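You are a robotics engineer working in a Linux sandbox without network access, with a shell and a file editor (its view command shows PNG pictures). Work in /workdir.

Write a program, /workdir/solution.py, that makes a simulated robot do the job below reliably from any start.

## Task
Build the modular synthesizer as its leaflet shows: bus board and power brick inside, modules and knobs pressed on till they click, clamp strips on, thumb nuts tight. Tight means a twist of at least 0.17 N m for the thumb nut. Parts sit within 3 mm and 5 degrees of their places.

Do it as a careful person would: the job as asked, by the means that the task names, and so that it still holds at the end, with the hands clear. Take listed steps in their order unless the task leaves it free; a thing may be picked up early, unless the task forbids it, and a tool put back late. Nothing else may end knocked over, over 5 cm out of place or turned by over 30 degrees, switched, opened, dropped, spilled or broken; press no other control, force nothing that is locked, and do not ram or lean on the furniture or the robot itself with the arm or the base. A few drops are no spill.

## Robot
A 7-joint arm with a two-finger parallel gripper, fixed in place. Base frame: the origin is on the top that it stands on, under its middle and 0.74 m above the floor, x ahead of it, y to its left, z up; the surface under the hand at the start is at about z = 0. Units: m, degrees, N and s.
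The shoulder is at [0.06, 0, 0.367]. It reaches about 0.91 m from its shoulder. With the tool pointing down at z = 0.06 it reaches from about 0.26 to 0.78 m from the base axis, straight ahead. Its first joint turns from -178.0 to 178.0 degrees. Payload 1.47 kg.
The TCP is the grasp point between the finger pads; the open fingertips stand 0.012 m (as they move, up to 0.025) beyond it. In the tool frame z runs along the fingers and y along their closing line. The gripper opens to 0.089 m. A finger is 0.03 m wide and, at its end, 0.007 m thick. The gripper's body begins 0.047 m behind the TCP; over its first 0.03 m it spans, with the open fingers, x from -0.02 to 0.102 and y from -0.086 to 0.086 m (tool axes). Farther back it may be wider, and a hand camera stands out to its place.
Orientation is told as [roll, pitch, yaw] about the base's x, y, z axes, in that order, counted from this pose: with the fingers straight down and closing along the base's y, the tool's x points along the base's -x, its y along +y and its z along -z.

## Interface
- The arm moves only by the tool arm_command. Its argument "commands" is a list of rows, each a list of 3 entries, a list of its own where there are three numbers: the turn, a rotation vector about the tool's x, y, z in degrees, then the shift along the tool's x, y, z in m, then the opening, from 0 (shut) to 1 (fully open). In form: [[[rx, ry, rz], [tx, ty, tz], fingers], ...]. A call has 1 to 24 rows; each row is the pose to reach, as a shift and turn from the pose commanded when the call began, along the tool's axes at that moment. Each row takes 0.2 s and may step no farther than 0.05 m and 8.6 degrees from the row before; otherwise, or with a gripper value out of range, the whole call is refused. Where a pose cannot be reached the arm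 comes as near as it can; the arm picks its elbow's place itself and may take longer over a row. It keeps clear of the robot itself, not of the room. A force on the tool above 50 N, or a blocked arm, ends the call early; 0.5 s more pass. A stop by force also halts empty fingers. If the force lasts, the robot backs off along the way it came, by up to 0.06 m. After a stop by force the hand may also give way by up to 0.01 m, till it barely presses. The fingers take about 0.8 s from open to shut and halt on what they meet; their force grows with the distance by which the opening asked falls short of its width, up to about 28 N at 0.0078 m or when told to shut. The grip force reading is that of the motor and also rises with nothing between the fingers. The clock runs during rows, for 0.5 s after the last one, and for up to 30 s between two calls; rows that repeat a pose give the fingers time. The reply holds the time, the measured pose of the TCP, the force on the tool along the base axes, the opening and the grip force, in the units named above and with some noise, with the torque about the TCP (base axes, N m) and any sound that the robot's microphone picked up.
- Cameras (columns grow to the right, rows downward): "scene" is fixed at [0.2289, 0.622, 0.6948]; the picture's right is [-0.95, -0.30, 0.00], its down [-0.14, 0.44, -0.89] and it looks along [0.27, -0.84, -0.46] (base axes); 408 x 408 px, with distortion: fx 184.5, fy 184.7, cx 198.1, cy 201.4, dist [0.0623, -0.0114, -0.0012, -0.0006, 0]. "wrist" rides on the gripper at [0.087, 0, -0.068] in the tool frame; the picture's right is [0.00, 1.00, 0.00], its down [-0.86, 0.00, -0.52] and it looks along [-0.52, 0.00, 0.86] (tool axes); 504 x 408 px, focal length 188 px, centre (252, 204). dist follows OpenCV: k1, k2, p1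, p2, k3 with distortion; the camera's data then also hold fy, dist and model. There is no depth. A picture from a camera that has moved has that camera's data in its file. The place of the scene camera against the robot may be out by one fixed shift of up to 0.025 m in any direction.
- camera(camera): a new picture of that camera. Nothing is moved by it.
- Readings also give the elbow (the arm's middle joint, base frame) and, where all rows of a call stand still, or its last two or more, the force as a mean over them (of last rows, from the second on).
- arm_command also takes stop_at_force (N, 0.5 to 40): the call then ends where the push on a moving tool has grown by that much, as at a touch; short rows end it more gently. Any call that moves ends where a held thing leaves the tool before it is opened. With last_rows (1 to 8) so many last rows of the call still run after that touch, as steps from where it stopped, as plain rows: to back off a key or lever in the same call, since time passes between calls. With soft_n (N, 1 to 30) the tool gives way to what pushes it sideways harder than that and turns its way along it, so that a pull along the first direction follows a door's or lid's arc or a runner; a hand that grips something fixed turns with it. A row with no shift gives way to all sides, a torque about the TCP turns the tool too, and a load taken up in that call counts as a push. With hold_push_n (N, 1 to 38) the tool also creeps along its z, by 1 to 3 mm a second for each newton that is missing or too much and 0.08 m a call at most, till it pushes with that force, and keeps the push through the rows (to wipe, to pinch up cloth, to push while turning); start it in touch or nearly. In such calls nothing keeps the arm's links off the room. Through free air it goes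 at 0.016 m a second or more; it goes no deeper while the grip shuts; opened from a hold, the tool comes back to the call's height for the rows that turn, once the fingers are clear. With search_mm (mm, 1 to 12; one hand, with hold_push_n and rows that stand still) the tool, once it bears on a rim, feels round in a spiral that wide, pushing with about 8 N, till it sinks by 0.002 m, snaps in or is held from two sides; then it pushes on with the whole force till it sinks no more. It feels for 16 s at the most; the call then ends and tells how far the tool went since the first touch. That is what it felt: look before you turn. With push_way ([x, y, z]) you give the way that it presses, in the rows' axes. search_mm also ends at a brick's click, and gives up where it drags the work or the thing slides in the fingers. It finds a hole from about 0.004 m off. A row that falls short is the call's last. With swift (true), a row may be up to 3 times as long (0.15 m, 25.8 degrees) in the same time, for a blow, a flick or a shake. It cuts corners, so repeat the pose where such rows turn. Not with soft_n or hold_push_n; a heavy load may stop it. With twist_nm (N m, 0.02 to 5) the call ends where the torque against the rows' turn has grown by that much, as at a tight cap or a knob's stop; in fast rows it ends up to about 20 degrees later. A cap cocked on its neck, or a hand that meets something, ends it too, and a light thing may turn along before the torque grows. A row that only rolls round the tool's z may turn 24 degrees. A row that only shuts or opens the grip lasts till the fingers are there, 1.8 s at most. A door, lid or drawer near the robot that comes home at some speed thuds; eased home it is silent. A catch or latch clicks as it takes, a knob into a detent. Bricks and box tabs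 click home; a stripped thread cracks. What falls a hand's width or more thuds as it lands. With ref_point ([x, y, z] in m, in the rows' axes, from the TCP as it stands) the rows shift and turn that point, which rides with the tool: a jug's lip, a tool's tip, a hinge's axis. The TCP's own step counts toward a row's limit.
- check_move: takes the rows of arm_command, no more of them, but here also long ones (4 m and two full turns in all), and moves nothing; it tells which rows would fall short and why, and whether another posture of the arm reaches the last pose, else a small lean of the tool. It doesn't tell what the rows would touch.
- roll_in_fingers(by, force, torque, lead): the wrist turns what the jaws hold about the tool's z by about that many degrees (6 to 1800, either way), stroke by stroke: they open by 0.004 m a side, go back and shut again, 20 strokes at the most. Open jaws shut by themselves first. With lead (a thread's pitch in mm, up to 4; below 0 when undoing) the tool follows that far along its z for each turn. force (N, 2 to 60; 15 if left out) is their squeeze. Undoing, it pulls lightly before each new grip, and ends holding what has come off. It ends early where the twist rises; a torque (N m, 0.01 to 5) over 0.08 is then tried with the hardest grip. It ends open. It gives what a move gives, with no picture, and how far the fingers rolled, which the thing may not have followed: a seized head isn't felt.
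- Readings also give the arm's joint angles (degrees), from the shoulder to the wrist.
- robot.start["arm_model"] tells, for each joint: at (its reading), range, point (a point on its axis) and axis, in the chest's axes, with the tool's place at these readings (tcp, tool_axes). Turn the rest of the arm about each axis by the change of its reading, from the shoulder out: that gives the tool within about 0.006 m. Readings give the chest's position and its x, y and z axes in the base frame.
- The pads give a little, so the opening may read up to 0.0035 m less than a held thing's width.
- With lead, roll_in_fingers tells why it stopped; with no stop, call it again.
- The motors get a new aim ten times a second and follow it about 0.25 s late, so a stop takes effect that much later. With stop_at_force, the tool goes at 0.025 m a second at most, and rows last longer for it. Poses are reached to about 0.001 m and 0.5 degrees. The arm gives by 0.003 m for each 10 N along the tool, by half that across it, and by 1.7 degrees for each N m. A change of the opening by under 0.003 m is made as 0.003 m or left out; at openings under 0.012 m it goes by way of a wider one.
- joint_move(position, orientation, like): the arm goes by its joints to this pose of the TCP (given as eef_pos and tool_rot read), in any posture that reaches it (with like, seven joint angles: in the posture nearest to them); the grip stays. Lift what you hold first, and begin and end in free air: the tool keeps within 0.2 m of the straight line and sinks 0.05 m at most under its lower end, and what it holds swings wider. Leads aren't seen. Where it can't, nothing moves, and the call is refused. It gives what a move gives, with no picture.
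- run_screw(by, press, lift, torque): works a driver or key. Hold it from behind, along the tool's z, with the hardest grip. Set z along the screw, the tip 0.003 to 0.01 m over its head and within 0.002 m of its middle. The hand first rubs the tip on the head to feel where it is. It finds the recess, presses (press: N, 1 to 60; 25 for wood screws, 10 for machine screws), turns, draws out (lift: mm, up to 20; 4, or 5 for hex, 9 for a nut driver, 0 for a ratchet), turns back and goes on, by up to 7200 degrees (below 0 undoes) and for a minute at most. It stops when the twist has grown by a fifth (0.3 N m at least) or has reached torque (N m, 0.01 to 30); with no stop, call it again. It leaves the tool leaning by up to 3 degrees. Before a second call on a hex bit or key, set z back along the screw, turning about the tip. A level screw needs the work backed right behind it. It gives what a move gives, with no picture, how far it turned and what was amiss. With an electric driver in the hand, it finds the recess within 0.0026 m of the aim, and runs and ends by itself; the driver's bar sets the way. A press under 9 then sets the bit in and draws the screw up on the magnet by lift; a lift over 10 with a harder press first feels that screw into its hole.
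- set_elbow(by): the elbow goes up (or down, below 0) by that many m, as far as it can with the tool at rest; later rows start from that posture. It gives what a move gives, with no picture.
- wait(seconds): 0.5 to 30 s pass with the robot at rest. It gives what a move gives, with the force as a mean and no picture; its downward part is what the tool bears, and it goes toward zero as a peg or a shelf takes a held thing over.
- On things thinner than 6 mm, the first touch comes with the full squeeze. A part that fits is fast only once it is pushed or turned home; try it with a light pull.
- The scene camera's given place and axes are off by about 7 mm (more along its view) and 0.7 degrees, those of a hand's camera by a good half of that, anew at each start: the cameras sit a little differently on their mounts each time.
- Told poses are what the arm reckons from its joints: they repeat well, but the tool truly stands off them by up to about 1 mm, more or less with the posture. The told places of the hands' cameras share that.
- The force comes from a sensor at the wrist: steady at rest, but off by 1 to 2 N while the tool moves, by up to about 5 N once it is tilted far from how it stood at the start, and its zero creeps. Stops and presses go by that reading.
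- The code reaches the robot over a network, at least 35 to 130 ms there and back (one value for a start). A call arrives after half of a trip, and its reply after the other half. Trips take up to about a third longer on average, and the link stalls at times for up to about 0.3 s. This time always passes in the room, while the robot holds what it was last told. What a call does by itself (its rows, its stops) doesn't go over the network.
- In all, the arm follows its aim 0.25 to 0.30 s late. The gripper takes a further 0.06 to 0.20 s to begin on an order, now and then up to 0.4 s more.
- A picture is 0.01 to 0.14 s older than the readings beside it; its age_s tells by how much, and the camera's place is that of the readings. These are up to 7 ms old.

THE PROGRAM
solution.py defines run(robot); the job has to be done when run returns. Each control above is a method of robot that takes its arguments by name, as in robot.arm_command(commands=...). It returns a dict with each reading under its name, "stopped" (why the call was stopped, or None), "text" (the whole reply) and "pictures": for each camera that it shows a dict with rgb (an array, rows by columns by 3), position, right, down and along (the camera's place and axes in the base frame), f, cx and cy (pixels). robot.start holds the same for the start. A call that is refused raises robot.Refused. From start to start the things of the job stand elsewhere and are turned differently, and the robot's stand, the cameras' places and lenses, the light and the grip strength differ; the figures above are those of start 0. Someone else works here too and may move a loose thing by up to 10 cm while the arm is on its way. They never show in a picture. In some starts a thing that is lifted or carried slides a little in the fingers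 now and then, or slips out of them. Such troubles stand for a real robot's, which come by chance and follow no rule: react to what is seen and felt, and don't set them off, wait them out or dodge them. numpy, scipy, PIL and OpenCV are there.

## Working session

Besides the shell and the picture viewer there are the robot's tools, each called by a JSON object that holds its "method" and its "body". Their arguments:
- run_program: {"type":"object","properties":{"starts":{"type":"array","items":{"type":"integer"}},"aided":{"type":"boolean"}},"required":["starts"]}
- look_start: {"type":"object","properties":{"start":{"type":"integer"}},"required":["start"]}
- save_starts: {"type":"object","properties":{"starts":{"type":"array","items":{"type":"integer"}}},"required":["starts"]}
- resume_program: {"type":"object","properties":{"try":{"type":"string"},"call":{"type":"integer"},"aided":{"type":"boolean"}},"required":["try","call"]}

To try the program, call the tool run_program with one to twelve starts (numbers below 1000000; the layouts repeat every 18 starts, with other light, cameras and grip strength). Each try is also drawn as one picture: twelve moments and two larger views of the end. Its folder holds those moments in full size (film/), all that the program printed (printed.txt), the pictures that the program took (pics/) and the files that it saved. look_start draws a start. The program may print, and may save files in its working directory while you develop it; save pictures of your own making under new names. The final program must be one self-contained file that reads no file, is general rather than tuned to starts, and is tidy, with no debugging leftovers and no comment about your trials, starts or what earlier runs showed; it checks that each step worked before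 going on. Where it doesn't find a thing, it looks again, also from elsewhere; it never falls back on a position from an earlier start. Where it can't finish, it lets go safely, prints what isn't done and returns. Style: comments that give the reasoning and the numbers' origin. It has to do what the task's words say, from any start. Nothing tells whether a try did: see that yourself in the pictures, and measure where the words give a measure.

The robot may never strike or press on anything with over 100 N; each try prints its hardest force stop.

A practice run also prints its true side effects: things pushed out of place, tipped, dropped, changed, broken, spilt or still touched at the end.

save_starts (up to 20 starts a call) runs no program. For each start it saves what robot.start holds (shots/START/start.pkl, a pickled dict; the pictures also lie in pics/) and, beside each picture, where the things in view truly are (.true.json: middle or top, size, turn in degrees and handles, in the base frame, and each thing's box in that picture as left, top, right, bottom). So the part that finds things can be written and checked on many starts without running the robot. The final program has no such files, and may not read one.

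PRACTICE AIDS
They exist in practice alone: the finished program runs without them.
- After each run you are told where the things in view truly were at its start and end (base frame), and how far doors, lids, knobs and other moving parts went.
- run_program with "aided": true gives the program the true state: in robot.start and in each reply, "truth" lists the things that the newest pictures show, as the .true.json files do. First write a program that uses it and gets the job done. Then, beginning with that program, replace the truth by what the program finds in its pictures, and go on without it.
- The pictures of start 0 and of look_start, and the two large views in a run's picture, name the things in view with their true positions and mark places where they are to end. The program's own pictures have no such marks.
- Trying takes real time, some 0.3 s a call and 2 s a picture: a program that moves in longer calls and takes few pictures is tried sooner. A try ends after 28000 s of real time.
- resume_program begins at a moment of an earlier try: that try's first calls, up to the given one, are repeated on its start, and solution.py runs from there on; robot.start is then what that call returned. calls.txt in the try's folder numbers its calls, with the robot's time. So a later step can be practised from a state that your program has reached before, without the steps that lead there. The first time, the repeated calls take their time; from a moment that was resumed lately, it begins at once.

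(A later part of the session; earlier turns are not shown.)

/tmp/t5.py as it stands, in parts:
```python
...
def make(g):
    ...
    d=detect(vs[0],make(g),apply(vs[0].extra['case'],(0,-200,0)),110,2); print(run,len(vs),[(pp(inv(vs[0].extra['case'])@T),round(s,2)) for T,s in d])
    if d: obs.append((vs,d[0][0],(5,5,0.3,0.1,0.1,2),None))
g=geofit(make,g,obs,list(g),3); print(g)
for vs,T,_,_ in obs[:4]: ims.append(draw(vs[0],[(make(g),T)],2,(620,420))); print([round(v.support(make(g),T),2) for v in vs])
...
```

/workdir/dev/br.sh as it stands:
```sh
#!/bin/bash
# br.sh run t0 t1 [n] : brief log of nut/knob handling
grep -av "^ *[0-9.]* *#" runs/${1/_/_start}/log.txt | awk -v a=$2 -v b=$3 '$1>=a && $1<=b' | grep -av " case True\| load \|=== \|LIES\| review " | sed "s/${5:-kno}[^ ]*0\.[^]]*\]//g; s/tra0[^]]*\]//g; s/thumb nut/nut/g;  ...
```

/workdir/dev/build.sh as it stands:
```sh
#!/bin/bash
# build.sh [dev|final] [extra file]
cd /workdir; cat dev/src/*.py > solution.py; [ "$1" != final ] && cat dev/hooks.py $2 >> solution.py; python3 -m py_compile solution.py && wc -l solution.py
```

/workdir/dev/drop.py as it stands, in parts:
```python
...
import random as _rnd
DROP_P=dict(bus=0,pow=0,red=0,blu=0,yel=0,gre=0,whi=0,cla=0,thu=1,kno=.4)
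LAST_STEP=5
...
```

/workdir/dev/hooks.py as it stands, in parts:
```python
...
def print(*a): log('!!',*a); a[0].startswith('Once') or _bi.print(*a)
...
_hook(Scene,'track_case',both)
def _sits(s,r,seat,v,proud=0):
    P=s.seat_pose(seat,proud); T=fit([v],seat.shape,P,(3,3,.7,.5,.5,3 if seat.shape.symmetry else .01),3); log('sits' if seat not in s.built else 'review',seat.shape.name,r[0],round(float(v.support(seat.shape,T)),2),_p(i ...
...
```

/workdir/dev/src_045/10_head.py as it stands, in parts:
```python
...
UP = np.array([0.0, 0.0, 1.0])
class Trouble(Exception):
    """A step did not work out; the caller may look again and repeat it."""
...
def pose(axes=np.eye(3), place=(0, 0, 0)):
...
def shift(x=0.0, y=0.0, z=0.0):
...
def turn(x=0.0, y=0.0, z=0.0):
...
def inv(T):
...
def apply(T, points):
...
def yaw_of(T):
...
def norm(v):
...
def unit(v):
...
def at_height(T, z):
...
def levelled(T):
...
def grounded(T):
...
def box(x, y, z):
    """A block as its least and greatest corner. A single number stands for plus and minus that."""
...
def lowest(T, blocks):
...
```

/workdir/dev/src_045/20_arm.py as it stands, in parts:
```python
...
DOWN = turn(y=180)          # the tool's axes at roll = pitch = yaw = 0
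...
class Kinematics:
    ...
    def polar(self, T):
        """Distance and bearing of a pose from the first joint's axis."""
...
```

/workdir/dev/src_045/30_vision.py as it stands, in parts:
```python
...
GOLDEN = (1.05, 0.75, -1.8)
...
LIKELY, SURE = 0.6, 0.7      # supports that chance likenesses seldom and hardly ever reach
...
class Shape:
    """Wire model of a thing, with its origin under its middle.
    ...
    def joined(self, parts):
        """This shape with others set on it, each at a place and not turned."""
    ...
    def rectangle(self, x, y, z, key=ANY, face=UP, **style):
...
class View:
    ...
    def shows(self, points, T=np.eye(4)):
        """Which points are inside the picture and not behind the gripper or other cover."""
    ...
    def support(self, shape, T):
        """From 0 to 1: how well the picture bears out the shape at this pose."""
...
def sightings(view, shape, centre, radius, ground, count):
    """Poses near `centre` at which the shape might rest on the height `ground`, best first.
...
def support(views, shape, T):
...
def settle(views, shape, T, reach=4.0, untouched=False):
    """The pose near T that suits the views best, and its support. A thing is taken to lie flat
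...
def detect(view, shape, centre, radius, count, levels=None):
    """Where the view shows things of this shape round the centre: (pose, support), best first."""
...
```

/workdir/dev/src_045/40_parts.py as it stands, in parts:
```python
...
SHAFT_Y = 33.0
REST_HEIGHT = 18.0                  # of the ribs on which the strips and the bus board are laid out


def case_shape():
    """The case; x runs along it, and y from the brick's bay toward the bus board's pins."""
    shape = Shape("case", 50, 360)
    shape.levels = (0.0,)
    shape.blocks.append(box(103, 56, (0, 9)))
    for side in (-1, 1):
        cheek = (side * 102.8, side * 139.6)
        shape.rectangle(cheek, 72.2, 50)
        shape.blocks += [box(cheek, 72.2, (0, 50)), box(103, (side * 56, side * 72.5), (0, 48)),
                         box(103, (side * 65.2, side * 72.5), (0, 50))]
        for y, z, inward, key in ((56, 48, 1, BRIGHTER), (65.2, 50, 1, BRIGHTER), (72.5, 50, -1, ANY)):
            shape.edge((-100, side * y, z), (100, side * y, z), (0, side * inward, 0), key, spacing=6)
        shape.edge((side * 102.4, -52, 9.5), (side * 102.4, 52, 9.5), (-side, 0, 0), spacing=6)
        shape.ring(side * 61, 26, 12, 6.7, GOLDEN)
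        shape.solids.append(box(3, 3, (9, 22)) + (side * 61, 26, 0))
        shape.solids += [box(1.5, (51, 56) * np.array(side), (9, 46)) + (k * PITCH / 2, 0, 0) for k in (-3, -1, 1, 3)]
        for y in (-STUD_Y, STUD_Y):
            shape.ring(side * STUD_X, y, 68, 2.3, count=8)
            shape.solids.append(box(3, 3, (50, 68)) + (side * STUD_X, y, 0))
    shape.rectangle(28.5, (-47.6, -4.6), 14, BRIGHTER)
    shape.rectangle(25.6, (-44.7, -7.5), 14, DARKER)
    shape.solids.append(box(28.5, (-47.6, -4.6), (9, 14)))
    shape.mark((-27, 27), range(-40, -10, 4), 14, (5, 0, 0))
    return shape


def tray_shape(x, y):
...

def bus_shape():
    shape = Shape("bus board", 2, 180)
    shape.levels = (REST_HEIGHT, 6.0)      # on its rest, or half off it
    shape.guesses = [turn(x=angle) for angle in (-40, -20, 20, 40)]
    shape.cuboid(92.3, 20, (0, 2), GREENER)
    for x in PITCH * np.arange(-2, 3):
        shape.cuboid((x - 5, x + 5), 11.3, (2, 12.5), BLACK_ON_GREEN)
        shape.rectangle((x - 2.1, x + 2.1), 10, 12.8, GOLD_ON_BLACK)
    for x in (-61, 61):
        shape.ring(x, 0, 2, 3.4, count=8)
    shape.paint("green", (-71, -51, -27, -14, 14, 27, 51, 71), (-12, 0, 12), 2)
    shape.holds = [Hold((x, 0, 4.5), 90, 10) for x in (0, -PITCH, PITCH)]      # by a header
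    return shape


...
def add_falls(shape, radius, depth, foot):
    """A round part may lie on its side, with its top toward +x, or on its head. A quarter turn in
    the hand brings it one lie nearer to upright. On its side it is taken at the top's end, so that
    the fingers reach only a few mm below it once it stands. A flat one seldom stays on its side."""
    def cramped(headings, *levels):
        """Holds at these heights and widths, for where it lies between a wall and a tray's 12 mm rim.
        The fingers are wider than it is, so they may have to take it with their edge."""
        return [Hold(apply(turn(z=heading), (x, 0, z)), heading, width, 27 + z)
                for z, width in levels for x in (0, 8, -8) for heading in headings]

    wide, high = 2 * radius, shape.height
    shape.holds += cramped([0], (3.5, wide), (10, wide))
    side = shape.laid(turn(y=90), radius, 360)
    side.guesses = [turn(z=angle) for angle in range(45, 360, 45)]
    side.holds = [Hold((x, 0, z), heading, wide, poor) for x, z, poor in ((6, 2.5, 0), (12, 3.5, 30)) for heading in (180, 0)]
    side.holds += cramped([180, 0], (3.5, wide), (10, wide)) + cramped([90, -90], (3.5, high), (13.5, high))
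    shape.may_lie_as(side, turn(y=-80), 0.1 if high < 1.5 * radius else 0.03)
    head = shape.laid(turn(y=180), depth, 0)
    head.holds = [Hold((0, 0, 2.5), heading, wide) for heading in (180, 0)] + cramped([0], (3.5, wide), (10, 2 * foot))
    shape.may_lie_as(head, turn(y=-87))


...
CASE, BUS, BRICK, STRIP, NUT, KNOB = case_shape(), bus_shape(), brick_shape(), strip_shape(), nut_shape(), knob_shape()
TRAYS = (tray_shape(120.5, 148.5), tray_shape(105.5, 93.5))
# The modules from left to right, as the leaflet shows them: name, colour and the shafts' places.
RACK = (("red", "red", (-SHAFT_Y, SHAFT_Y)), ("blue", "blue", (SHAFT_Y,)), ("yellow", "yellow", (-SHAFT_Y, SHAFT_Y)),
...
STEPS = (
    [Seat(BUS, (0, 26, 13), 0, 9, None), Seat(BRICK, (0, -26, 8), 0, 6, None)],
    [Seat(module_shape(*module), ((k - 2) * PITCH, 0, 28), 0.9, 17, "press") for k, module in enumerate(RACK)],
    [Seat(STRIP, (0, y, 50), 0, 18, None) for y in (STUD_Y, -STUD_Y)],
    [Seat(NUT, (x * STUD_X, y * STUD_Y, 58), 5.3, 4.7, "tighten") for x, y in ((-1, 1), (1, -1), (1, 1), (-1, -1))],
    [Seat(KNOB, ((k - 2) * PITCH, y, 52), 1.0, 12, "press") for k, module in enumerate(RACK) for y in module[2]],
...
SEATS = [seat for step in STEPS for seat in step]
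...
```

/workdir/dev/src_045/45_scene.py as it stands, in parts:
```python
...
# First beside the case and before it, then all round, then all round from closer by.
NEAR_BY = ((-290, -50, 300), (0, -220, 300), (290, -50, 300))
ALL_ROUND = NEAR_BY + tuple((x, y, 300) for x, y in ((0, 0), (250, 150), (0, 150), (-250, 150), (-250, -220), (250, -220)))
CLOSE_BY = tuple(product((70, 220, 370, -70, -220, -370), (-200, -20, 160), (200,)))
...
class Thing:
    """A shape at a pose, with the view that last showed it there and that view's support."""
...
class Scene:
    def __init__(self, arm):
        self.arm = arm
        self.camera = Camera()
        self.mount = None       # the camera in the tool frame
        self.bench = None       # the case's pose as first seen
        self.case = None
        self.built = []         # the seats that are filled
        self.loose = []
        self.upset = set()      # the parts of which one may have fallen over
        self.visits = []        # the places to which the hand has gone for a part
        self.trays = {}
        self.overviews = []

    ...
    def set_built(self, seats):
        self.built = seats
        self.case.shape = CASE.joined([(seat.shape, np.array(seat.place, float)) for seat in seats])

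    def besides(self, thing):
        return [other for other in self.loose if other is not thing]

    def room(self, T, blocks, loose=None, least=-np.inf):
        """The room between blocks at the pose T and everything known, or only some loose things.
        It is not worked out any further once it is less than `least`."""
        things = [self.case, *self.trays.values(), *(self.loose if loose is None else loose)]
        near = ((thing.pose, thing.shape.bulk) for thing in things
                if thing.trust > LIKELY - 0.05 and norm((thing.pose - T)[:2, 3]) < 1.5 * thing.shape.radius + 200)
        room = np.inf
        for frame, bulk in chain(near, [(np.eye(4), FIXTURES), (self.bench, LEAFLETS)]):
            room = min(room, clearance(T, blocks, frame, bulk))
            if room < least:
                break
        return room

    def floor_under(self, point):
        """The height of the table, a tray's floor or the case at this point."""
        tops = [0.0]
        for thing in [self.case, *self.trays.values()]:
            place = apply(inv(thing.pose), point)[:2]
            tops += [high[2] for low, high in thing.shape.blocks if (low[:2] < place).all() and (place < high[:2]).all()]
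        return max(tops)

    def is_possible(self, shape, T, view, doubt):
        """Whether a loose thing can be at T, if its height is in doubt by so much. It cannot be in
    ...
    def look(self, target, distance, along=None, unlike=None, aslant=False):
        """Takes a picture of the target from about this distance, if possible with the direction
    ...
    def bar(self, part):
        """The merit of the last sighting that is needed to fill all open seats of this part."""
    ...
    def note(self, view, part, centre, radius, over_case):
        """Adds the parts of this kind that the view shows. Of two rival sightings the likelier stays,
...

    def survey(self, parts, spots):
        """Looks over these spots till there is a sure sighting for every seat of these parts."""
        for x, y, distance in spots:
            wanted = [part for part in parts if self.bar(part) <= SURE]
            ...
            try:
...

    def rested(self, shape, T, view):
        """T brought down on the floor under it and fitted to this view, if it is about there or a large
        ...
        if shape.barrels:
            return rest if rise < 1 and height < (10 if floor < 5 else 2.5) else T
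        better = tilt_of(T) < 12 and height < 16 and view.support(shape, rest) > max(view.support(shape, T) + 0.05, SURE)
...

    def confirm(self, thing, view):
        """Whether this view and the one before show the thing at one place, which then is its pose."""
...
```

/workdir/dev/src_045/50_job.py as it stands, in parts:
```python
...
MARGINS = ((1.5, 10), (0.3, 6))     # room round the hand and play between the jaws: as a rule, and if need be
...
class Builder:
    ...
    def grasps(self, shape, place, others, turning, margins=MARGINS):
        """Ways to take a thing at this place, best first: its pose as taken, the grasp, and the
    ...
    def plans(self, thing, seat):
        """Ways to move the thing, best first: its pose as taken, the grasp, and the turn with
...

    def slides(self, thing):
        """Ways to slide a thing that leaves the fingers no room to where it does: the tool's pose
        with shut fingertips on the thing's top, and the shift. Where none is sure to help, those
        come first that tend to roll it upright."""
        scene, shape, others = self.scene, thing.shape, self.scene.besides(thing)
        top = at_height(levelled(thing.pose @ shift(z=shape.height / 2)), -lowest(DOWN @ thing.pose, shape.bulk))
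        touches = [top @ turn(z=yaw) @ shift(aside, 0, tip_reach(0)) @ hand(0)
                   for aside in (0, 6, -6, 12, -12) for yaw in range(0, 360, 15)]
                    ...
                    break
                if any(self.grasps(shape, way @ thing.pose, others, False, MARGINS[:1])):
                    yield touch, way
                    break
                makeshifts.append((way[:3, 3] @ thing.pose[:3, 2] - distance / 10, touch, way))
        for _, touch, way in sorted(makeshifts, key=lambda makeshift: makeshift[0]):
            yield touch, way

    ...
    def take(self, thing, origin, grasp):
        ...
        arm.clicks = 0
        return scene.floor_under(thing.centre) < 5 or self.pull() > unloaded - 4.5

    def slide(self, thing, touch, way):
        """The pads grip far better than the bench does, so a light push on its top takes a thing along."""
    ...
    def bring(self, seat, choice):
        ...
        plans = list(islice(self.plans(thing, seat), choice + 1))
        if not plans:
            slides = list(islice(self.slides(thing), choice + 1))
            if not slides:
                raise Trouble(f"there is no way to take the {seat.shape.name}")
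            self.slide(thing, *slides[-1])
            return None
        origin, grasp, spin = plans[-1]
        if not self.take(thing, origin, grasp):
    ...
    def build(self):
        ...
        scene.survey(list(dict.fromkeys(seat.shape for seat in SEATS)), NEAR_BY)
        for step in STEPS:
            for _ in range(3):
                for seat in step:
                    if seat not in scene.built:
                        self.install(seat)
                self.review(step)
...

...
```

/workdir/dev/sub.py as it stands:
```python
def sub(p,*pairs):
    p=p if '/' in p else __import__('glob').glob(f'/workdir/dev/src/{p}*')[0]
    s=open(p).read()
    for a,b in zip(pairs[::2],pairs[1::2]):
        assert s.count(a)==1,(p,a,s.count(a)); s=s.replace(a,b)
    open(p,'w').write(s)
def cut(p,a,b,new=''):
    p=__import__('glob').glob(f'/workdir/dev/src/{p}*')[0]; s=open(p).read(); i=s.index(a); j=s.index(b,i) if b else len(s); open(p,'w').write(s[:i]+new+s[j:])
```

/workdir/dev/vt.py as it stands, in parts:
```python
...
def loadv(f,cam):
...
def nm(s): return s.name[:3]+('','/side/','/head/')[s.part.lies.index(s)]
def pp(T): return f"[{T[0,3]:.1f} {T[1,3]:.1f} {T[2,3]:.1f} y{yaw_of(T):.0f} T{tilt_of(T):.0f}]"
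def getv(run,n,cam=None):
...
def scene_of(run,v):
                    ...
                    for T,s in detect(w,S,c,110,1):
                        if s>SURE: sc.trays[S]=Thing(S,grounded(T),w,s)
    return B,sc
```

View /workdir/v/a.png

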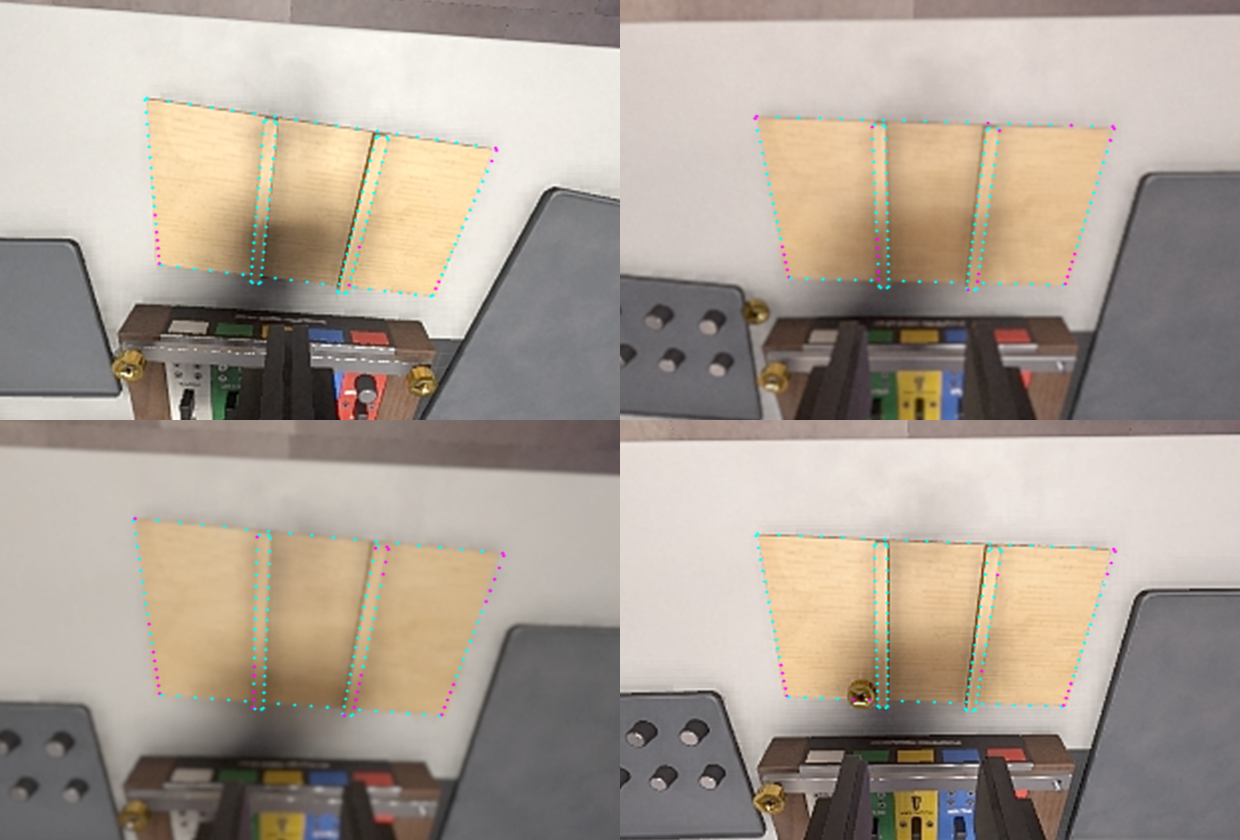

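```bash
cd /workdir; sed -i 's/obs.append((vs,d\[0\]\[0\],(5,5,0.3,0.1,0.1,2),None))/obs.append((vs,fit(vs,make(g),grounded(d[0][0]),(5,5,0.1,0.05,0.05,2),6),(5,5,0.1,0.05,0.05,2),None))/; s/geofit(make,g,obs,list(g),3)/geofit(make,g,obs,list(g),3,8)/' /tmp/t5.py; cat >> /tmp/t5.py <<'E'
S=make(g); out=[]
for run in sorted(glob.glob('/workdir/runs/04[2]_*'))+sorted(glob.glob('/workdir/runs/03[89]_*')):
    run=run.split('/')[-1]; fs=sorted(glob.glob(f'/workdir/runs/{run}/v0*survey.pkl')); v=getv(run,int(fs[1].split('/v')[-1][:3])); c=v.extra['case']
    r=[settle([v],S,T) for T in sightings(v,S,apply(c,(0,-220,10)),110,0,2)]
    st=[T for T,s in detect(v,STRIP,apply(c,(0,-220,10)),180,6) if s>.7]
    print(run[4:],[(pp(inv(c)@T),round(float(s),2)) for T,s in r],[np.round((inv(grounded(r[0][0]))@T)[:2,3]).tolist() for T in st])
E
python3 /tmp/t5.py
```

```text
045_start146 1 [('[-19.9 -175.8 -2.8 y-3 T5]', np.float64(0.75))]
045_start157 4 [('[-9.1 -176.5 -3.1 y-2 T5]', np.float64(0.71))]
045_start151 4 [('[-17.3 -198.5 -3.2 y-2 T6]', np.float64(0.63))]
045_start147 4 [('[-12.6 -178.4 -1.4 y-3 T5]', np.float64(0.76))]
045_start154 4 [('[-6.5 -186.7 -4.5 y-1 T5]', np.float64(0.72))]
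045_start153 3 [('[0.5 -187.3 2.1 y6 T0]', np.float64(0.6))]
{'x': 130.65, 'y': 69.07, 'h': 4.79, 'a': 35.42, 'b': 44.63, 'c': 68.26, 'r': 17.8}
[np.float64(0.91)]
[np.float64(0.77), np.float64(0.79), np.float64(0.79), np.float64(0.83)]
[np.float64(0.75), np.float64(0.68), np.float64(0.67), np.float64(0.66)]
[np.float64(0.9), np.float64(0.9), np.float64(0.88), np.float64(0.69)]
start158 [('[-20.8 -201.4 -0.7 y2 T0]', 0.53), ('[-19.5 -251.7 -0.7 y2 T0]', 0.44)] [[1.0, 20.0]]
start159 [('[-19.0 -195.1 1.0 y4 T0]', 0.54), ('[-15.3 -245.4 1.1 y4 T0]', 0.46)] [[0.0, 19.0], [-1.0, 64.0], [44.0, 143.0]]
start160 [('[19.5 -193.5 -0.3 y-4 T0]', 0.59), ('[14.7 -255.2 -0.2 y-4 T0]', 0.46)] [[-0.0, 8.0], [0.0, 55.0]]
start161 [('[16.2 -205.8 0.9 y-0 T0]', 0.52), ('[15.8 -256.6 0.9 y-0 T0]', 0.45)] [[-0.0, 19.0], [0.0, 66.0]]
start162 [('[-16.0 -188.7 0.7 y7 T0]', 0.56), ('[-9.9 -238.5 0.5 y7 T0]', 0.47)] [[0.0, 18.0], [0.0, 65.0]]
start163 [('[-12.3 -216.0 -0.4 y-1 T0]', 0.56), ('[-13.3 -265.7 -0.5 y-1 T0]', 0.45)] [[-0.0, 67.0], [-0.0, 21.0]]
start164 [('[-19.2 -185.4 -0.1 y-4 T0]', 0.58), ('[-22.6 -235.5 -0.1 y-4 T0]', 0.49)] [[0.0, 18.0], [0.0, 65.0]]
start165 [('[-10.2 -176.6 0.5 y-3 T0]', 0.63), ('[-13.3 -237.4 0.5 y-3 T0]', 0.44)] [[0.0, 8.0], [0.0, 55.0]]
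start166 [('[20.7 -203.3 -0.1 y-3 T0]', 0.52), ('[18.4 -253.9 0.2 y-3 T0]', 0.45)] [[-0.0, 19.0], [0.0, 66.0]]
start167 [('[19.1 -207.7 -1.1 y8 T0]', 0.5), ('[25.9 -257.6 -0.9 y8 T0]', 0.41)] [[0.0, 66.0], [-0.0, 20.0]]
start168 [('[-22.6 -212.3 0.8 y7 T0]', 0.56), ('[-16.9 -262.4 0.8 y7 T0]', 0.49)] [[-0.0, 20.0], [-0.0, 67.0]]
start169 [('[-16.4 -209.2 0.3 y-3 T0]', 0.54), ('[-18.7 -259.4 0.3 y-3 T0]', 0.48)] [[0.0, 20.0], [0.0, 67.0]]
start133 [('[-19.0 -208.9 0.4 y-3 T0]', 0.53), ('[-21.4 -259.2 0.5 y-3 T0]', 0.47)] [[0.0, 20.0], [0.0, 67.0]]
start134 [('[-13.3 -187.8 0.4 y1 T0]', 0.59), ('[-12.0 -238.9 1.2 y2 T0]', 0.5)] [[-0.0, 18.0], [0.0, 65.0]]
start135 [('[3.2 -199.2 0.6 y5 T0]', 0.56), ('[7.4 -249.3 0.4 y5 T0]', 0.48)] [[-0.0, 19.0], [-0.0, 66.0]]
start136 [('[-7.7 -197.7 0.2 y-2 T0]', 0.62), ('[-9.8 -248.1 0.3 y-2 T0]', 0.49)] [[0.0, 19.0], [0.0, 66.0]]
start137 [('[-0.2 -160.2 -1.5 y-1 T6]', 0.69), ('[-0.8 -216.9 -0.0 y-1 T0]', 0.42)] [[0.0, 58.0], [0.0, 10.0]]
start138 [('[0.9 -205.8 0.2 y4 T0]', 0.59), ('[4.2 -255.8 -0.4 y4 T0]', 0.53)] [[0.0, 20.0], [0.0, 67.0], [21.0, 152.0]]
start139 [('[-7.7 -182.9 -2.5 y-2 T6]', 0.59), ('[-9.9 -238.7 -0.0 y-2 T0]', 0.5)] [[1.0, 60.0], [0.0, 13.0]]
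start140 [('[-21.2 -201.2 -0.1 y2 T0]', 0.56), ('[-19.8 -251.6 0.0 y2 T0]', 0.47)] [[1.0, 20.0], [-0.0, 66.0]]
start141 [('[-19.7 -184.5 0.3 y4 T0]', 0.61), ('[-15.1 -245.8 0.3 y4 T0]', 0.45)] [[0.0, 8.0], [-2.0, 52.0]]
start142 [('[19.5 -193.2 -0.8 y-4 T0]', 0.5), ('[14.7 -255.3 -0.9 y-5 T0]', 0.38)] [[0.0, 55.0], [-0.0, 8.0]]
start143 [('[14.6 -206.1 0.2 y-0 T0]', 0.5), ('[14.4 -256.2 0.1 y-0 T0]', 0.41)] [[-0.0, 20.0], [0.0, 67.0]]
start144 [('[-15.0 -188.8 0.3 y7 T0]', 0.59), ('[-8.9 -238.6 -0.2 y7 T0]', 0.48)] [[0.0, 18.0], [-0.0, 65.0]]
start145 [('[-12.9 -216.1 -0.3 y-1 T0]', 0.49), ('[-10.4 -110.5 1.1 y-1 T0]', 0.38)] [[0.0, 67.0], [0.0, 20.0]]
start146 [('[-20.8 -184.4 0.0 y-4 T0]', 0.62), ('[-24.1 -234.7 -0.4 y-4 T0]', 0.5)] [[0.0, 18.0], [0.0, 65.0]]
start147 [('[-8.6 -176.0 0.4 y-3 T0]', 0.68), ('[-11.7 -236.4 0.5 y-3 T0]', 0.46)] [[0.0, 8.0], [0.0, 55.0], [-22.0, 122.0]]
start148 [('[21.8 -203.1 -0.1 y-3 T0]', 0.53), ('[19.4 -253.6 0.1 y-3 T0]', 0.47)] [[-0.0, 19.0], [0.0, 66.0]]
start149 [('[16.7 -207.6 0.2 y8 T0]', 0.54), ('[23.5 -257.9 0.3 y8 T0]', 0.49)] [[0.0, 66.0], [-0.0, 20.0]]
start150 [('[-22.8 -211.9 1.1 y7 T0]', 0.53), ('[-16.6 -262.1 1.2 y7 T0]', 0.46)] [[0.0, 20.0], [0.0, 66.0]]
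start151 [('[-16.6 -209.6 -0.3 y-3 T0]', 0.46), ('[-19.0 -260.1 -0.2 y-3 T0]', 0.38)] [[0.0, 67.0], [0.0, 20.0]]
start152 [('[-12.0 -188.5 0.4 y1 T0]', 0.58), ('[-10.9 -238.8 0.5 y1 T0]', 0.52)] [[-0.0, 66.0], [0.0, 19.0]]
start153 [('[4.5 -199.7 0.9 y5 T0]', 0.55), ('[8.8 -250.0 1.1 y5 T0]', 0.49)] [[-0.0, 19.0], [0.0, 66.0]]
start154 [('[-7.3 -197.7 0.0 y-2 T0]', 0.59), ('[-9.3 -248.3 -0.1 y-2 T0]', 0.46)] [[0.0, 19.0], [-0.0, 66.0]]
start155 [('[0.1 -160.1 -1.8 y-1 T6]', 0.68), ('[-0.6 -217.2 0.2 y-1 T0]', 0.42)] [[-0.0, 10.0], [-0.0, 58.0]]
start157 [('[-9.9 -182.1 -2.7 y-2 T5]', 0.64), ('[-11.9 -237.9 -0.6 y-2 T0]', 0.51)] [[0.0, 13.0], [1.0, 60.0]]
```

```bash
cd /workdir; cat > /tmp/e.py <<'E'
exec(open('/workdir/dev/sub.py').read())
sub('40',
'''def bus_shape():''','''def rest_shape():
    """The wooden plate with two ribs on which the long parts are laid out."""
    shape = Shape("rest", 5, 180)
    shape.levels = (0.0,)
    shape.rectangle(130.5, 69, 5, GOLDEN, spacing=6)
    shape.blocks.append(box(130.5, 69, (0, 5)))
    for rib in ((35.5, 44.5), (-35.5, -44.5)):
        shape.rectangle(rib, 68.5, REST_HEIGHT, spacing=8)
        shape.solids.append(box(rib, 68.5, (5, REST_HEIGHT)))
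    return shape


def bus_shape():''',
'''TRAYS = (tray_shape(120.5, 148.5), tray_shape(105.5, 93.5))
''','''TRAYS, REST = (tray_shape(120.5, 148.5), tray_shape(105.5, 93.5)), rest_shape()
''',
'''REST_HEIGHT = 18.0                  # of the ribs on which the strips and the bus board are laid out
''','''REST_HEIGHT = 18.0                  # of the ribs on which the strips and the bus board are laid out
CASE_FLOOR = 9.0                    # the floors of the trays and of the rest are lower than this
''',
"box(103, 56, (0, 9))","box(103, 56, (0, CASE_FLOOR))",
'''    side.holds += cramped([180, 0], (3.5, wide), (10, wide)) + cramped([90, -90], (3.5, high), (13.5, high))
''','''    # Across its round side the fingertips must pass its axis. Its flat ends can be pinched higher up, and askew.
    side.holds += cramped([180, 0], (3.5, wide), (radius - 4, wide)) + cramped([90, -90], (3.5, high), (13.5, high))
    side.holds += cramped([75, -75, 105, -105], (13.5, high))
''')
sub('45',
"        self.trays = {}\n","        self.stores = {}        # the trays and the rest, by their shapes\n",
"things = [self.case, *self.trays.values(), *(","things = [self.case, *self.stores.values(), *(",
'''"""The height of the table, a tray's floor or the case at this point."""''','''"""The height of the table, a tray's floor, the rest or the case at this point."""''',
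"for thing in [self.case, *self.trays.values()]:","for thing in [self.case, *self.stores.values()]:",
'''        self.case.shape = CASE.joined([(seat.shape, np.array(seat.place, float)) for seat in seats])
''','''        self.case.shape = CASE.joined([(seat.shape, np.array(seat.place, float)) for seat in seats])
        wanted = {seat.shape for seat in SEATS if seat not in seats}
        self.loose = [thing for thing in self.loose if thing.shape.part in wanted]      # there are no spare parts
''',
"(10 if floor < 5 else 2.5)","(10 if floor < CASE_FLOOR else 2.5)")
cut('45','    def survey(self','    def rested(','''    def overview(self, spot, stores):
        """Looks over a spot by the case and notes where these trays or the rest stand. Gives the view
        and the spot's place, or None where there is no looking."""
        x, y, distance = spot
        centre = apply(self.bench, (x, y, 10))
        if self.arm.kin.polar(shift(*centre))[0] < 160:     # the robot itself stands there
            return None
        try:
            view = self.look(centre, distance, yaw_of(self.bench) + (90 if abs(x) > 280 else 0))
        except Trouble:
            return None
        self.overviews.append(view)
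        for shape in stores:
            for T, score in detect(view, shape, centre, 110, 2)[:1]:
                if score > max(LIKELY, self.stores[shape].score - 0.1 if shape in self.stores else 0):
                    self.stores[shape] = Thing(shape, grounded(T), view, score)
        return view

    def survey(self, parts, spots):
        """Looks over these spots till there is a sure sighting for every seat of these parts."""
        for x, y, distance in spots:
            wanted = [part for part in parts if self.bar(part) <= SURE]
            view = self.overview((x, y, distance), TRAYS) if wanted else None
            for part in wanted if view else ():
                self.note(view, part, apply(self.bench, (x, y, 10)), 0.6 * distance, np.hypot(x, y) < 100)

''')
sub('45','''Gives the view
        and the spot's place, or None where there is no looking."""''','''Gives the view,
        or None if there is no place to look from."""''',
'''NEAR_BY = ((-290, -50, 300), (0, -220, 300), (290, -50, 300))
''','''IN_FRONT = (0, -220, 300)
NEAR_BY = ((-290, -50, 300), IN_FRONT, (290, -50, 300))
''')
sub('50',
"scene.floor_under(thing.centre) < 5 or","scene.floor_under(thing.centre) < CASE_FLOOR or",
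'''        for step in STEPS:
            for _ in range(3):
''','''        for step in STEPS:
            if step[0].shape is NUT:    # by now the rest is bare, and from now on parts may roll onto it
                scene.overview(IN_FRONT, [REST])
            for _ in range(3):
''',
'''        top = at_height(levelled(thing.pose @ shift(z=shape.height / 2)), -lowest(DOWN @ thing.pose, shape.bulk))
''','''        x, y, _ = apply(thing.pose, shape.height / 2 * UP)
        # A small thing is mostly hemmed in by the case's walls and handles, so it is slid along those.
        top = shift(x, y, -lowest(DOWN @ thing.pose, shape.bulk)) @ turn(z=yaw_of((scene.case if shape.barrels else thing).pose))
''',
'''                if any(self.grasps(shape, way @ thing.pose, others, False, MARGINS[:1])):
                    yield touch, way
                    break
                makeshifts.append((way[:3, 3] @ thing.pose[:3, 2] - distance / 10, touch, way))
''','''                _, grasp, _ = next(self.grasps(shape, way @ thing.pose, others, False, MARGINS[:1]), [None] * 3)
                if grasp and not grasp.poor:
                    yield touch, way
                    break
                makeshifts.append((way[:3, 3] @ thing.pose[:3, 2] - distance / 10 - 100 * bool(grasp), touch, way))
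''',
'''Where none is sure to help, those
        come first that tend to roll it upright."""''','''Where none leads to a good hold, those
        come first that lead to a poor one, and then those that tend to roll it upright."""''',
'''        if not plans:
            slides = list(islice(self.slides(thing), choice + 1))
            if not slides:
                raise Trouble(f"there is no way to take the {seat.shape.name}")
            self.slide(thing, *slides[-1])
            return None
''','''        if not plans or choice % 2 and plans[-1][1].poor:
            for touch, way in list(islice(self.slides(thing), choice // 2 + 1))[-1:]:
                self.slide(thing, touch, way)
                return None
        if not plans:
            raise Trouble(f"there is no way to take the {seat.shape.name}")
''')
E
python3 /tmp/e.py; sed -i 's/s\.trays/s.stores/' dev/hooks.py; sed -i 's/sc\.trays/sc.stores/' dev/vt.py; grep -n "trays\b" dev/src/*.py | grep -v '#\|"""' ; awk 'length>130' dev/src/*.py
cat > /tmp/t6.py <<'E'
exec(open('/workdir/dev/vt.py').read())
def case(run,n,n0,part,q,tilt=None):
    v=getv(run,n); B,sc=scene_of(run,v); arm=B.arm; arm.tool=arm.aim=v.extra['tool']
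    for f in sorted(glob.glob(f'/workdir/runs/{run}/v*.pkl'))[60:]:
        w=loadv(f,v.camera)
        if len(w.extra['built'])<9 or w.extra['load']: continue
        c=w.extra['case']@shift(0,-185,6); P=np.array([(x,y,0) for x in(-130,130) for y in(-70,70)],float)
        if w.shows(P,c).all() and unit(w.pose[:3,3]-c[:3,3])[2]>0.7:
            for T,s in detect(w,REST,c[:3,3],110,2)[:1]: sc.stores[REST]=Thing(REST,grounded(T),w,s); print('rest',pp(inv(sc.bench)@T),round(s,2))
            break
    sc.upset.add(part); w=getv(run,n0,v.camera); c=apply(sc.bench,q); sc.note(w,part,c,40,q[2]>30)
    t=min(sc.loose,key=lambda t:norm(t.centre-c)); ok=sc.confirm(t,v); sc.loose=[t]
    print(run,nm(t.shape),ok,round(t.score,2),pp(inv(sc.bench)@t.pose),[round(float(x.support(t.shape,t.pose)),2) for x in (w,v)])
    seat=[s for s in SEATS if s.shape is part and s not in sc.built][0]
    t0=time.time(); P=list(islice(B.plans(t,seat),3)); t1=time.time(); S=list(islice(B.slides(t),2)); t2=time.time()
    for o,g,s in P: print('   plan',pp(g.tool),'w',g.width,'poor',g.poor,'direct',s is not None)
    for touch,way in S: print('   slide',pp(inv(sc.bench)@touch),(inv(sc.bench)[:3,:3]@way[:3,3]).round())
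    print('   cpu',round(t1-t0,1),round(t2-t1,1),flush=True)
case('045_start146',133,132,KNOB,(155,-7,10))
case('045_start157',146,145,KNOB,(62,-174,14))
case('045_start147',231,230,KNOB,(378,-39,14))
case('045_start151',234,233,KNOB,(157,-121,10))
case('045_start154',116,115,KNOB,(104,-158,14))
E
python3 /tmp/t6.py; dev/br.sh 045_151 910 1410 40 kno | grep -av 'note\|False'; dev/br.sh 045_147 875 1453 200 kno | grep -av 'note\|False' | head -30
```

```text
            if score > max(LIKELY, thing.shape.proof) and distance < 4 and angle < 5 and self.is_possible(thing.shape, T, view, 5):
rest [-19.6 -177.1 -0.9 y-3 T0] 0.9
045_start146 kno/side/ True 0.79 [155.8 -8.6 0.2 y-65 T0] [0.59, 0.83]
   plan [2.1 7.7 38.5 y75 T180] w 17.0 poor 40.5 direct False
   plan [2.1 7.7 38.5 y-105 T180] w 17.0 poor 40.5 direct False
   slide [155.7 -8.7 44.3 y-0 T180] [ 0. 60.  0.]
   slide [155.7 -8.7 44.3 y-0 T180] [ -0. -60.  -0.]
   cpu 1.7 6.5
rest [-10.3 -178.2 -0.8 y-2 T0] 0.83
045_start157 kno/side/ True 0.86 [60.7 -176.1 5.2 y-125 T0] [0.61, 0.86]
   plan [0.0 8.0 28.5 y90 T180] w 17.0 poor 30.5 direct False
   plan [-0.0 8.0 28.5 y-90 T180] w 17.0 poor 30.5 direct False
   plan [0.0 0.0 38.5 y90 T180] w 17.0 poor 40.5 direct False
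   slide [60.5 -176.1 49.3 y-0 T180] [12. -0.  0.]
   slide [60.5 -176.1 49.3 y-0 T180] [8. 8. 0.]
   cpu 6.9 0.9
rest [-12.9 -179.5 -0.1 y-3 T0] 0.89
045_start147 kno/side/ True 0.75 [378.7 -38.5 4.7 y91 T0] [0.55, 0.83]
   plan [0.0 11.8 32.5 y90 T155] w 17.0 poor 30.5 direct False
   plan [-0.0 4.2 32.5 y-90 T155] w 17.0 poor 30.5 direct False
   plan [0.0 13.1 32.6 y90 T148] w 17.0 poor 30.5 direct False
   slide [370.1 -46.9 48.8 y-135 T180] [12.  0.  0.]
   slide [368.2 -44.4 48.8 y-150 T180] [-30.  -0.  -0.]
   cpu 8.1 3.2
rest [-18.7 -198.0 -1.6 y-3 T0] 0.76
 917 !! DROP thu/side/ 14 of 24 [-54 35 117 T29]
 920 !! the nut slipped out of the fingers.
 979 survey 
1054 survey 
1054 !! no nut is to be found.
1105 survey 
1179 survey 
1179 !! no nut is to be found.
1223 survey 
1300 survey 
1300 !! no nut is to be found.
1347 survey thu0.48[-12 -12 50] thu/head/0.67[133 90 -0 T34] 
1408 !! FAILED nut time
 878 !! DROP thu 4 of 14 [86 -169 116]
 881 !! the nut slipped out of the fingers.
 891 confirm thu True 88 [0.39, 0.66] [55 -121 0]
 891 take thu [0 -0 28] open 34 tool [519 -38 28]
 900 confirm thu True 89 [0.41, 0.75] [53 -120 0]
 906 !! the fingers did not get hold of the nut.
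 922 confirm thu/head/ True 91 [0.43, 0.68] [48 -127 0]
 922 take thu/head/ [10 -0 29 T55] open 34 tool [522 -29 29 T55]
 940 confirm thu True 92 [0.35, 0.41] [49 -123 0]
 940 !! the nut is not where it was.
 949 confirm thu True 93 [0.14, 0] [53 -123 0]
 949 take thu [-1 0 30 T10] open 34 tool [519 -38 30 T10]
 959 confirm thu True 94 [0.25, 0.63] [52 -121 0]
 966 !! the fingers did not get hold of the nut.
 981 confirm thu True 96 [0.43, 0.64] [53 -123 0]
 981 take thu [1 -0 30 T10] open 34 tool [522 -38 30 T10]
 990 confirm thu True 97 [0.42, 0.68] [54 -120 0]
 997 !! the fingers did not get hold of the nut.
1011 confirm thu/head/ True 99 [0.47, 0.71] [47 -128 0]
1011 take thu/head/ [12 -0 27 T60] open 34 tool [523 -28 27 T60]
1031 confirm thu True 100 [0.31, 0.65] [47 -124 0]
1039 !! the fingers did not get hold of the nut.
1066 confirm thu True 103 [0.36, 0.69] [51 -124 0]
1066 take thu [-2 0 31 T18] open 34 tool [523 -36 31 T18]
1073 confirm thu True 104 [0.2, 0.73] [50 -127 0]
1080 !! the fingers did not get hold of the nut.
1103 confirm thu True 107 [0.37, 0.66] [51 -123 0]
1103 take thu [-2 0 31 T18] open 34 tool [523 -37 31 T18]
1112 confirm thu True 108 [0.2, 0.71] [49 -127 0]
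1120 !! the fingers did not get hold of the nut.Traceback (most recent call last):
  File "/tmp/t6.py", line 22, in <module>
    case('045_start151',234,233,KNOB,(157,-121,10))
    ~~~~^^^^^^^^^^^^^^^^^^^^^^^^^^^^^^^^^^^^^^^^^^^
  File "/tmp/t6.py", line 12, in case
    t=min(sc.loose,key=lambda t:norm(t.centre-c)); ok=sc.confirm(t,v); sc.loose=[t]
ValueError: min() iterable argument is empty
```

```bash
cd /workdir; python3 - <<'E'
s=open('/tmp/t6.py').read()
s=s[:s.index("case('045_start146'")].replace("sc.upset.add(part);","print([pp(inv(sc.bench)@t.pose) for t in sc.stores.values()]); sc.upset.add(part);").replace("c,40,q[2]>30","c,60,q[2]>30")
s+="""
for a in [('045_start147',231,230,KNOB,(378,-39,14)),('045_start151',237,236,KNOB,(157,-121,10)),('045_start154',116,115,KNOB,(104,-158,14)),('045_start147',93,91,NUT,(50,-124,12))]:
    try: case(*a)
    except ValueError as e: print(a[0],e)
"""
open('/tmp/t7.py','w').write(s)
E
python3 /tmp/t7.py;  python3 dev/d5.py 045_151 -15 -4 62 100 200 5; cp v/a.png v/r1.png; python3 dev/d5.py 045_147 50 -124 12 88 108 5; cp v/a.png v/r2.png; python3 -c "
import cv2,numpy as np
cv2.imwrite('/workdir/v/a.png',np.vstack([cv2.imread(f'/workdir/v/r{k}.png') for k in (1,2)]))"
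```

```text
rest [-12.9 -179.5 -0.1 y-3 T0] 0.89
['[-297.2 -62.8 -0.6 y-0 T0]', '[281.6 -26.8 0.5 y1 T0]', '[-12.9 -179.5 0.1 y-3 T0]']
045_start147 kno/side/ True 0.75 [378.7 -38.5 4.7 y91 T0] [0.55, 0.83]
   plan [0.0 11.8 32.5 y90 T155] w 17.0 poor 30.5 direct False
   plan [-0.0 4.2 32.5 y-90 T155] w 17.0 poor 30.5 direct False
   plan [0.0 13.1 32.6 y90 T148] w 17.0 poor 30.5 direct False
   slide [370.1 -46.9 48.8 y-135 T180] [12.  0.  0.]
   slide [368.2 -44.4 48.8 y-150 T180] [-30.  -0.  -0.]
   cpu 8.1 3.1
rest [-18.7 -198.0 -1.6 y-3 T0] 0.76
['[-299.5 -61.0 -1.2 y-0 T0]', '[281.1 -30.7 0.4 y-0 T0]', '[-18.7 -198.0 -0.8 y-3 T0]']
045_start151 kno/side/ True 0.78 [156.8 -120.4 -0.1 y-90 T0] [0.53, 0.92]
   plan [0.0 0.0 28.5 y90 T180] w 17.0 poor 30.5 direct False
   plan [-0.0 -0.0 28.5 y-90 T180] w 17.0 poor 30.5 direct False
   plan [0.0 0.0 38.5 y90 T180] w 17.0 poor 40.5 direct False
   slide [156.7 -120.5 43.9 y-0 T180] [-12.   0.  -0.]
   slide [156.7 -120.5 43.9 y-0 T180] [ -0. -20.  -0.]
   cpu 5.3 0.4
rest [-5.6 -185.8 -1.7 y-2 T0] 0.88
['[-309.3 -43.4 0.2 y-2 T0]', '[269.6 -30.6 -1.6 y-2 T0]', '[-5.6 -185.8 -1.5 y-2 T0]']
045_start154 kno True 0.96 [103.7 -157.2 3.3 y-92 T0] [0.96, 0.92]
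   plan [0.0 -0.0 29.5 y-0 T180] w 20 poor 0 direct True
   plan [-1.4 0.0 31.7 y-0 T170] w 20 poor 0 direct True
   plan [1.4 -0.0 31.7 y-0 T170] w 20 poor 0 direct True
   slide [103.8 -157.4 44.5 y0 T180] [12.  0. -0.]
   slide [103.8 -157.4 44.5 y0 T180] [-12.  -0.   0.]
   cpu 0.1 0.1
rest [-12.4 -179.6 0.1 y-3 T0] 0.89
['[-296.9 -63.6 -0.2 y0 T0]', '[281.8 -26.4 -0.1 y1 T0]', '[-12.4 -179.6 0.3 y-3 T0]']
045_start147 thu True 0.67 [51.0 -124.3 5.2 y-135 T0] [0.78, 0.53]
   plan [-5.1 0.0 32.6 y-0 T148] w 24 poor 0 direct True
   plan [5.1 -0.0 32.6 y-0 T148] w 24 poor 0 direct True
   plan [-6.6 0.0 32.3 y-0 T141] w 24 poor 0 direct True
   slide [51.0 -124.1 43.6 y0 T180] [12.  0.  0.]
   slide [51.0 -124.1 43.6 y0 T180] [ 0. 12. -0.]
   cpu 0.3 0.1
```

View /workdir/v/a.png

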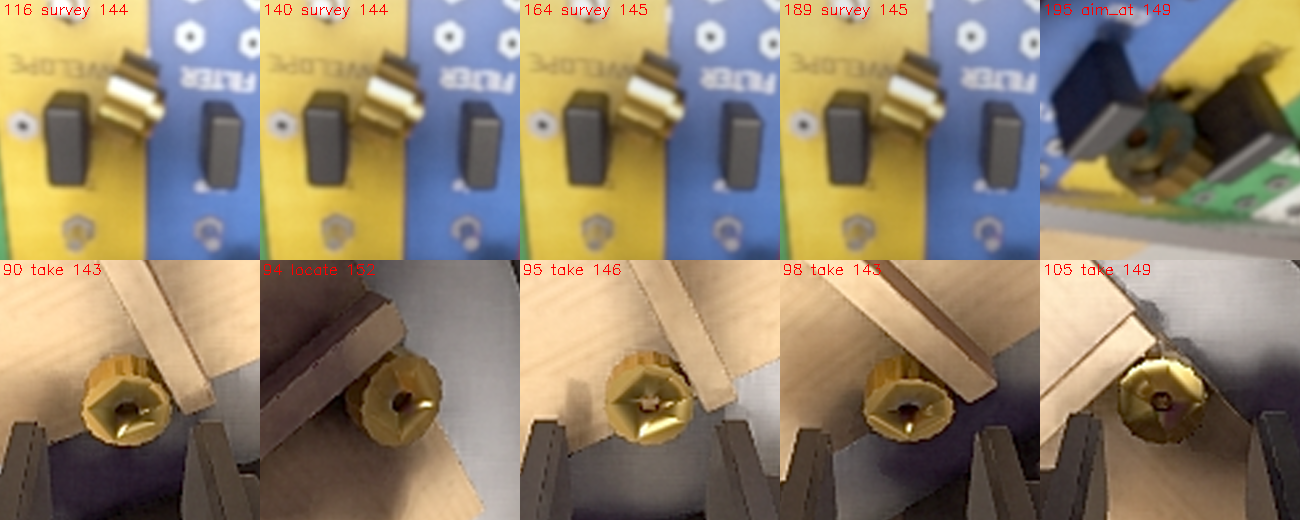

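```bash
cd /workdir; cat > /tmp/e.py <<'E'
exec(open('/workdir/dev/sub.py').read())
sub('50',
'''                _, grasp, _ = next(self.grasps(shape, way @ thing.pose, others, False, MARGINS[:1]), [None] * 3)
                if grasp and not grasp.poor:
                    yield touch, way
                    break
                makeshifts.append((way[:3, 3] @ thing.pose[:3, 2] - distance / 10 - 100 * bool(grasp), touch, way))
''','''                ease = self.ease(shape, way @ thing.pose, others)
                if ease == 2:
                    yield touch, way
                    break
                makeshifts.append(((-ease, way[:3, 3] @ thing.pose[:3, 2] - distance / 10), touch, way))
''',
'''    def slides(self, thing):
''','''    def ease(self, shape, place, others):
        """How well a thing could be taken at this place: 0 not at all, 1 with a poor hold, 2 with a good one."""
        if self.scene.room(shift(z=3) @ place, shape.bulk, others) > -1:
            for _, grasp, _ in self.grasps(shape, place, others, False, MARGINS[:1]):
                return 1 if grasp.poor else 2
        return 0

    def slides(self, thing):
''',
'''        x, y, _ = apply(thing.pose, shape.height / 2 * UP)
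        # A small thing is mostly hemmed in by the case's walls and handles, so it is slid along those.
        top = shift(x, y, -lowest(DOWN @ thing.pose, shape.bulk)) @ turn(z=yaw_of((scene.case if shape.barrels else thing).pose))
''','''        # A nut or knob is mostly hemmed in by the case's walls and handles, so it is slid along those.
        square = turn(z=yaw_of(scene.case.pose if shape.barrels else thing.pose))
        top = shift(*apply(thing.pose, shape.height / 2 * UP)[:2], -lowest(DOWN @ thing.pose, shape.bulk)) @ square
''')
sub('45','''            if score > max(LIKELY, thing.shape.proof) and distance < 4 and angle < 5 and self.is_possible(thing.shape, T, view, 5):
''','''            same = distance < 4 and angle < 5
            if same and score > max(LIKELY, thing.shape.proof) and self.is_possible(thing.shape, T, view, 5):
''')
E
python3 /tmp/e.py; python3 /tmp/t7.py | grep -a 'start\|slide' | head -6; sed -i 's/thu=1,kno=.4/thu=.4,kno=.75/; s/_D\[.fails.\]>=2/_D["fails"]>=2/' dev/drop.py; sed -i "s/^def _sits/_hook(Scene,'overview',lambda s,r,spot,st: st==[REST] and log('rest',*[f'{t.score:.2f}{_c(t.pose)}' for k,t in s.stores.items() if k is REST]))\n_hook(Builder,'slide',lambda s,r,t,touch,way: log('slid',_n(t.shape),_c(touch),_c(t.pose)))\ndef _sits/" dev/hooks.py; sed -i 's/_S\[.t.\]>3600/_S["t"]>3900/' dev/hooks.py; dev/build.sh dev dev/drop.py; rm -rf dev/src_046; cp -r dev/src dev/src_046
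```

```text
045_start147 kno/side/ True 0.75 [378.7 -38.5 4.7 y91 T0] [0.55, 0.83]
   slide [370.1 -46.9 48.8 y-135 T180] [45.  0.  0.]
   slide [368.2 -44.4 48.8 y-150 T180] [-30.  -0.  -0.]
045_start151 kno/side/ True 0.78 [156.8 -120.4 -0.1 y-90 T0] [0.53, 0.92]
   slide [156.7 -120.5 43.9 y-0 T180] [-12.   0.  -0.]
   slide [156.7 -120.5 43.9 y-0 T180] [ -0. -20.  -0.]
2079 solution.py
```

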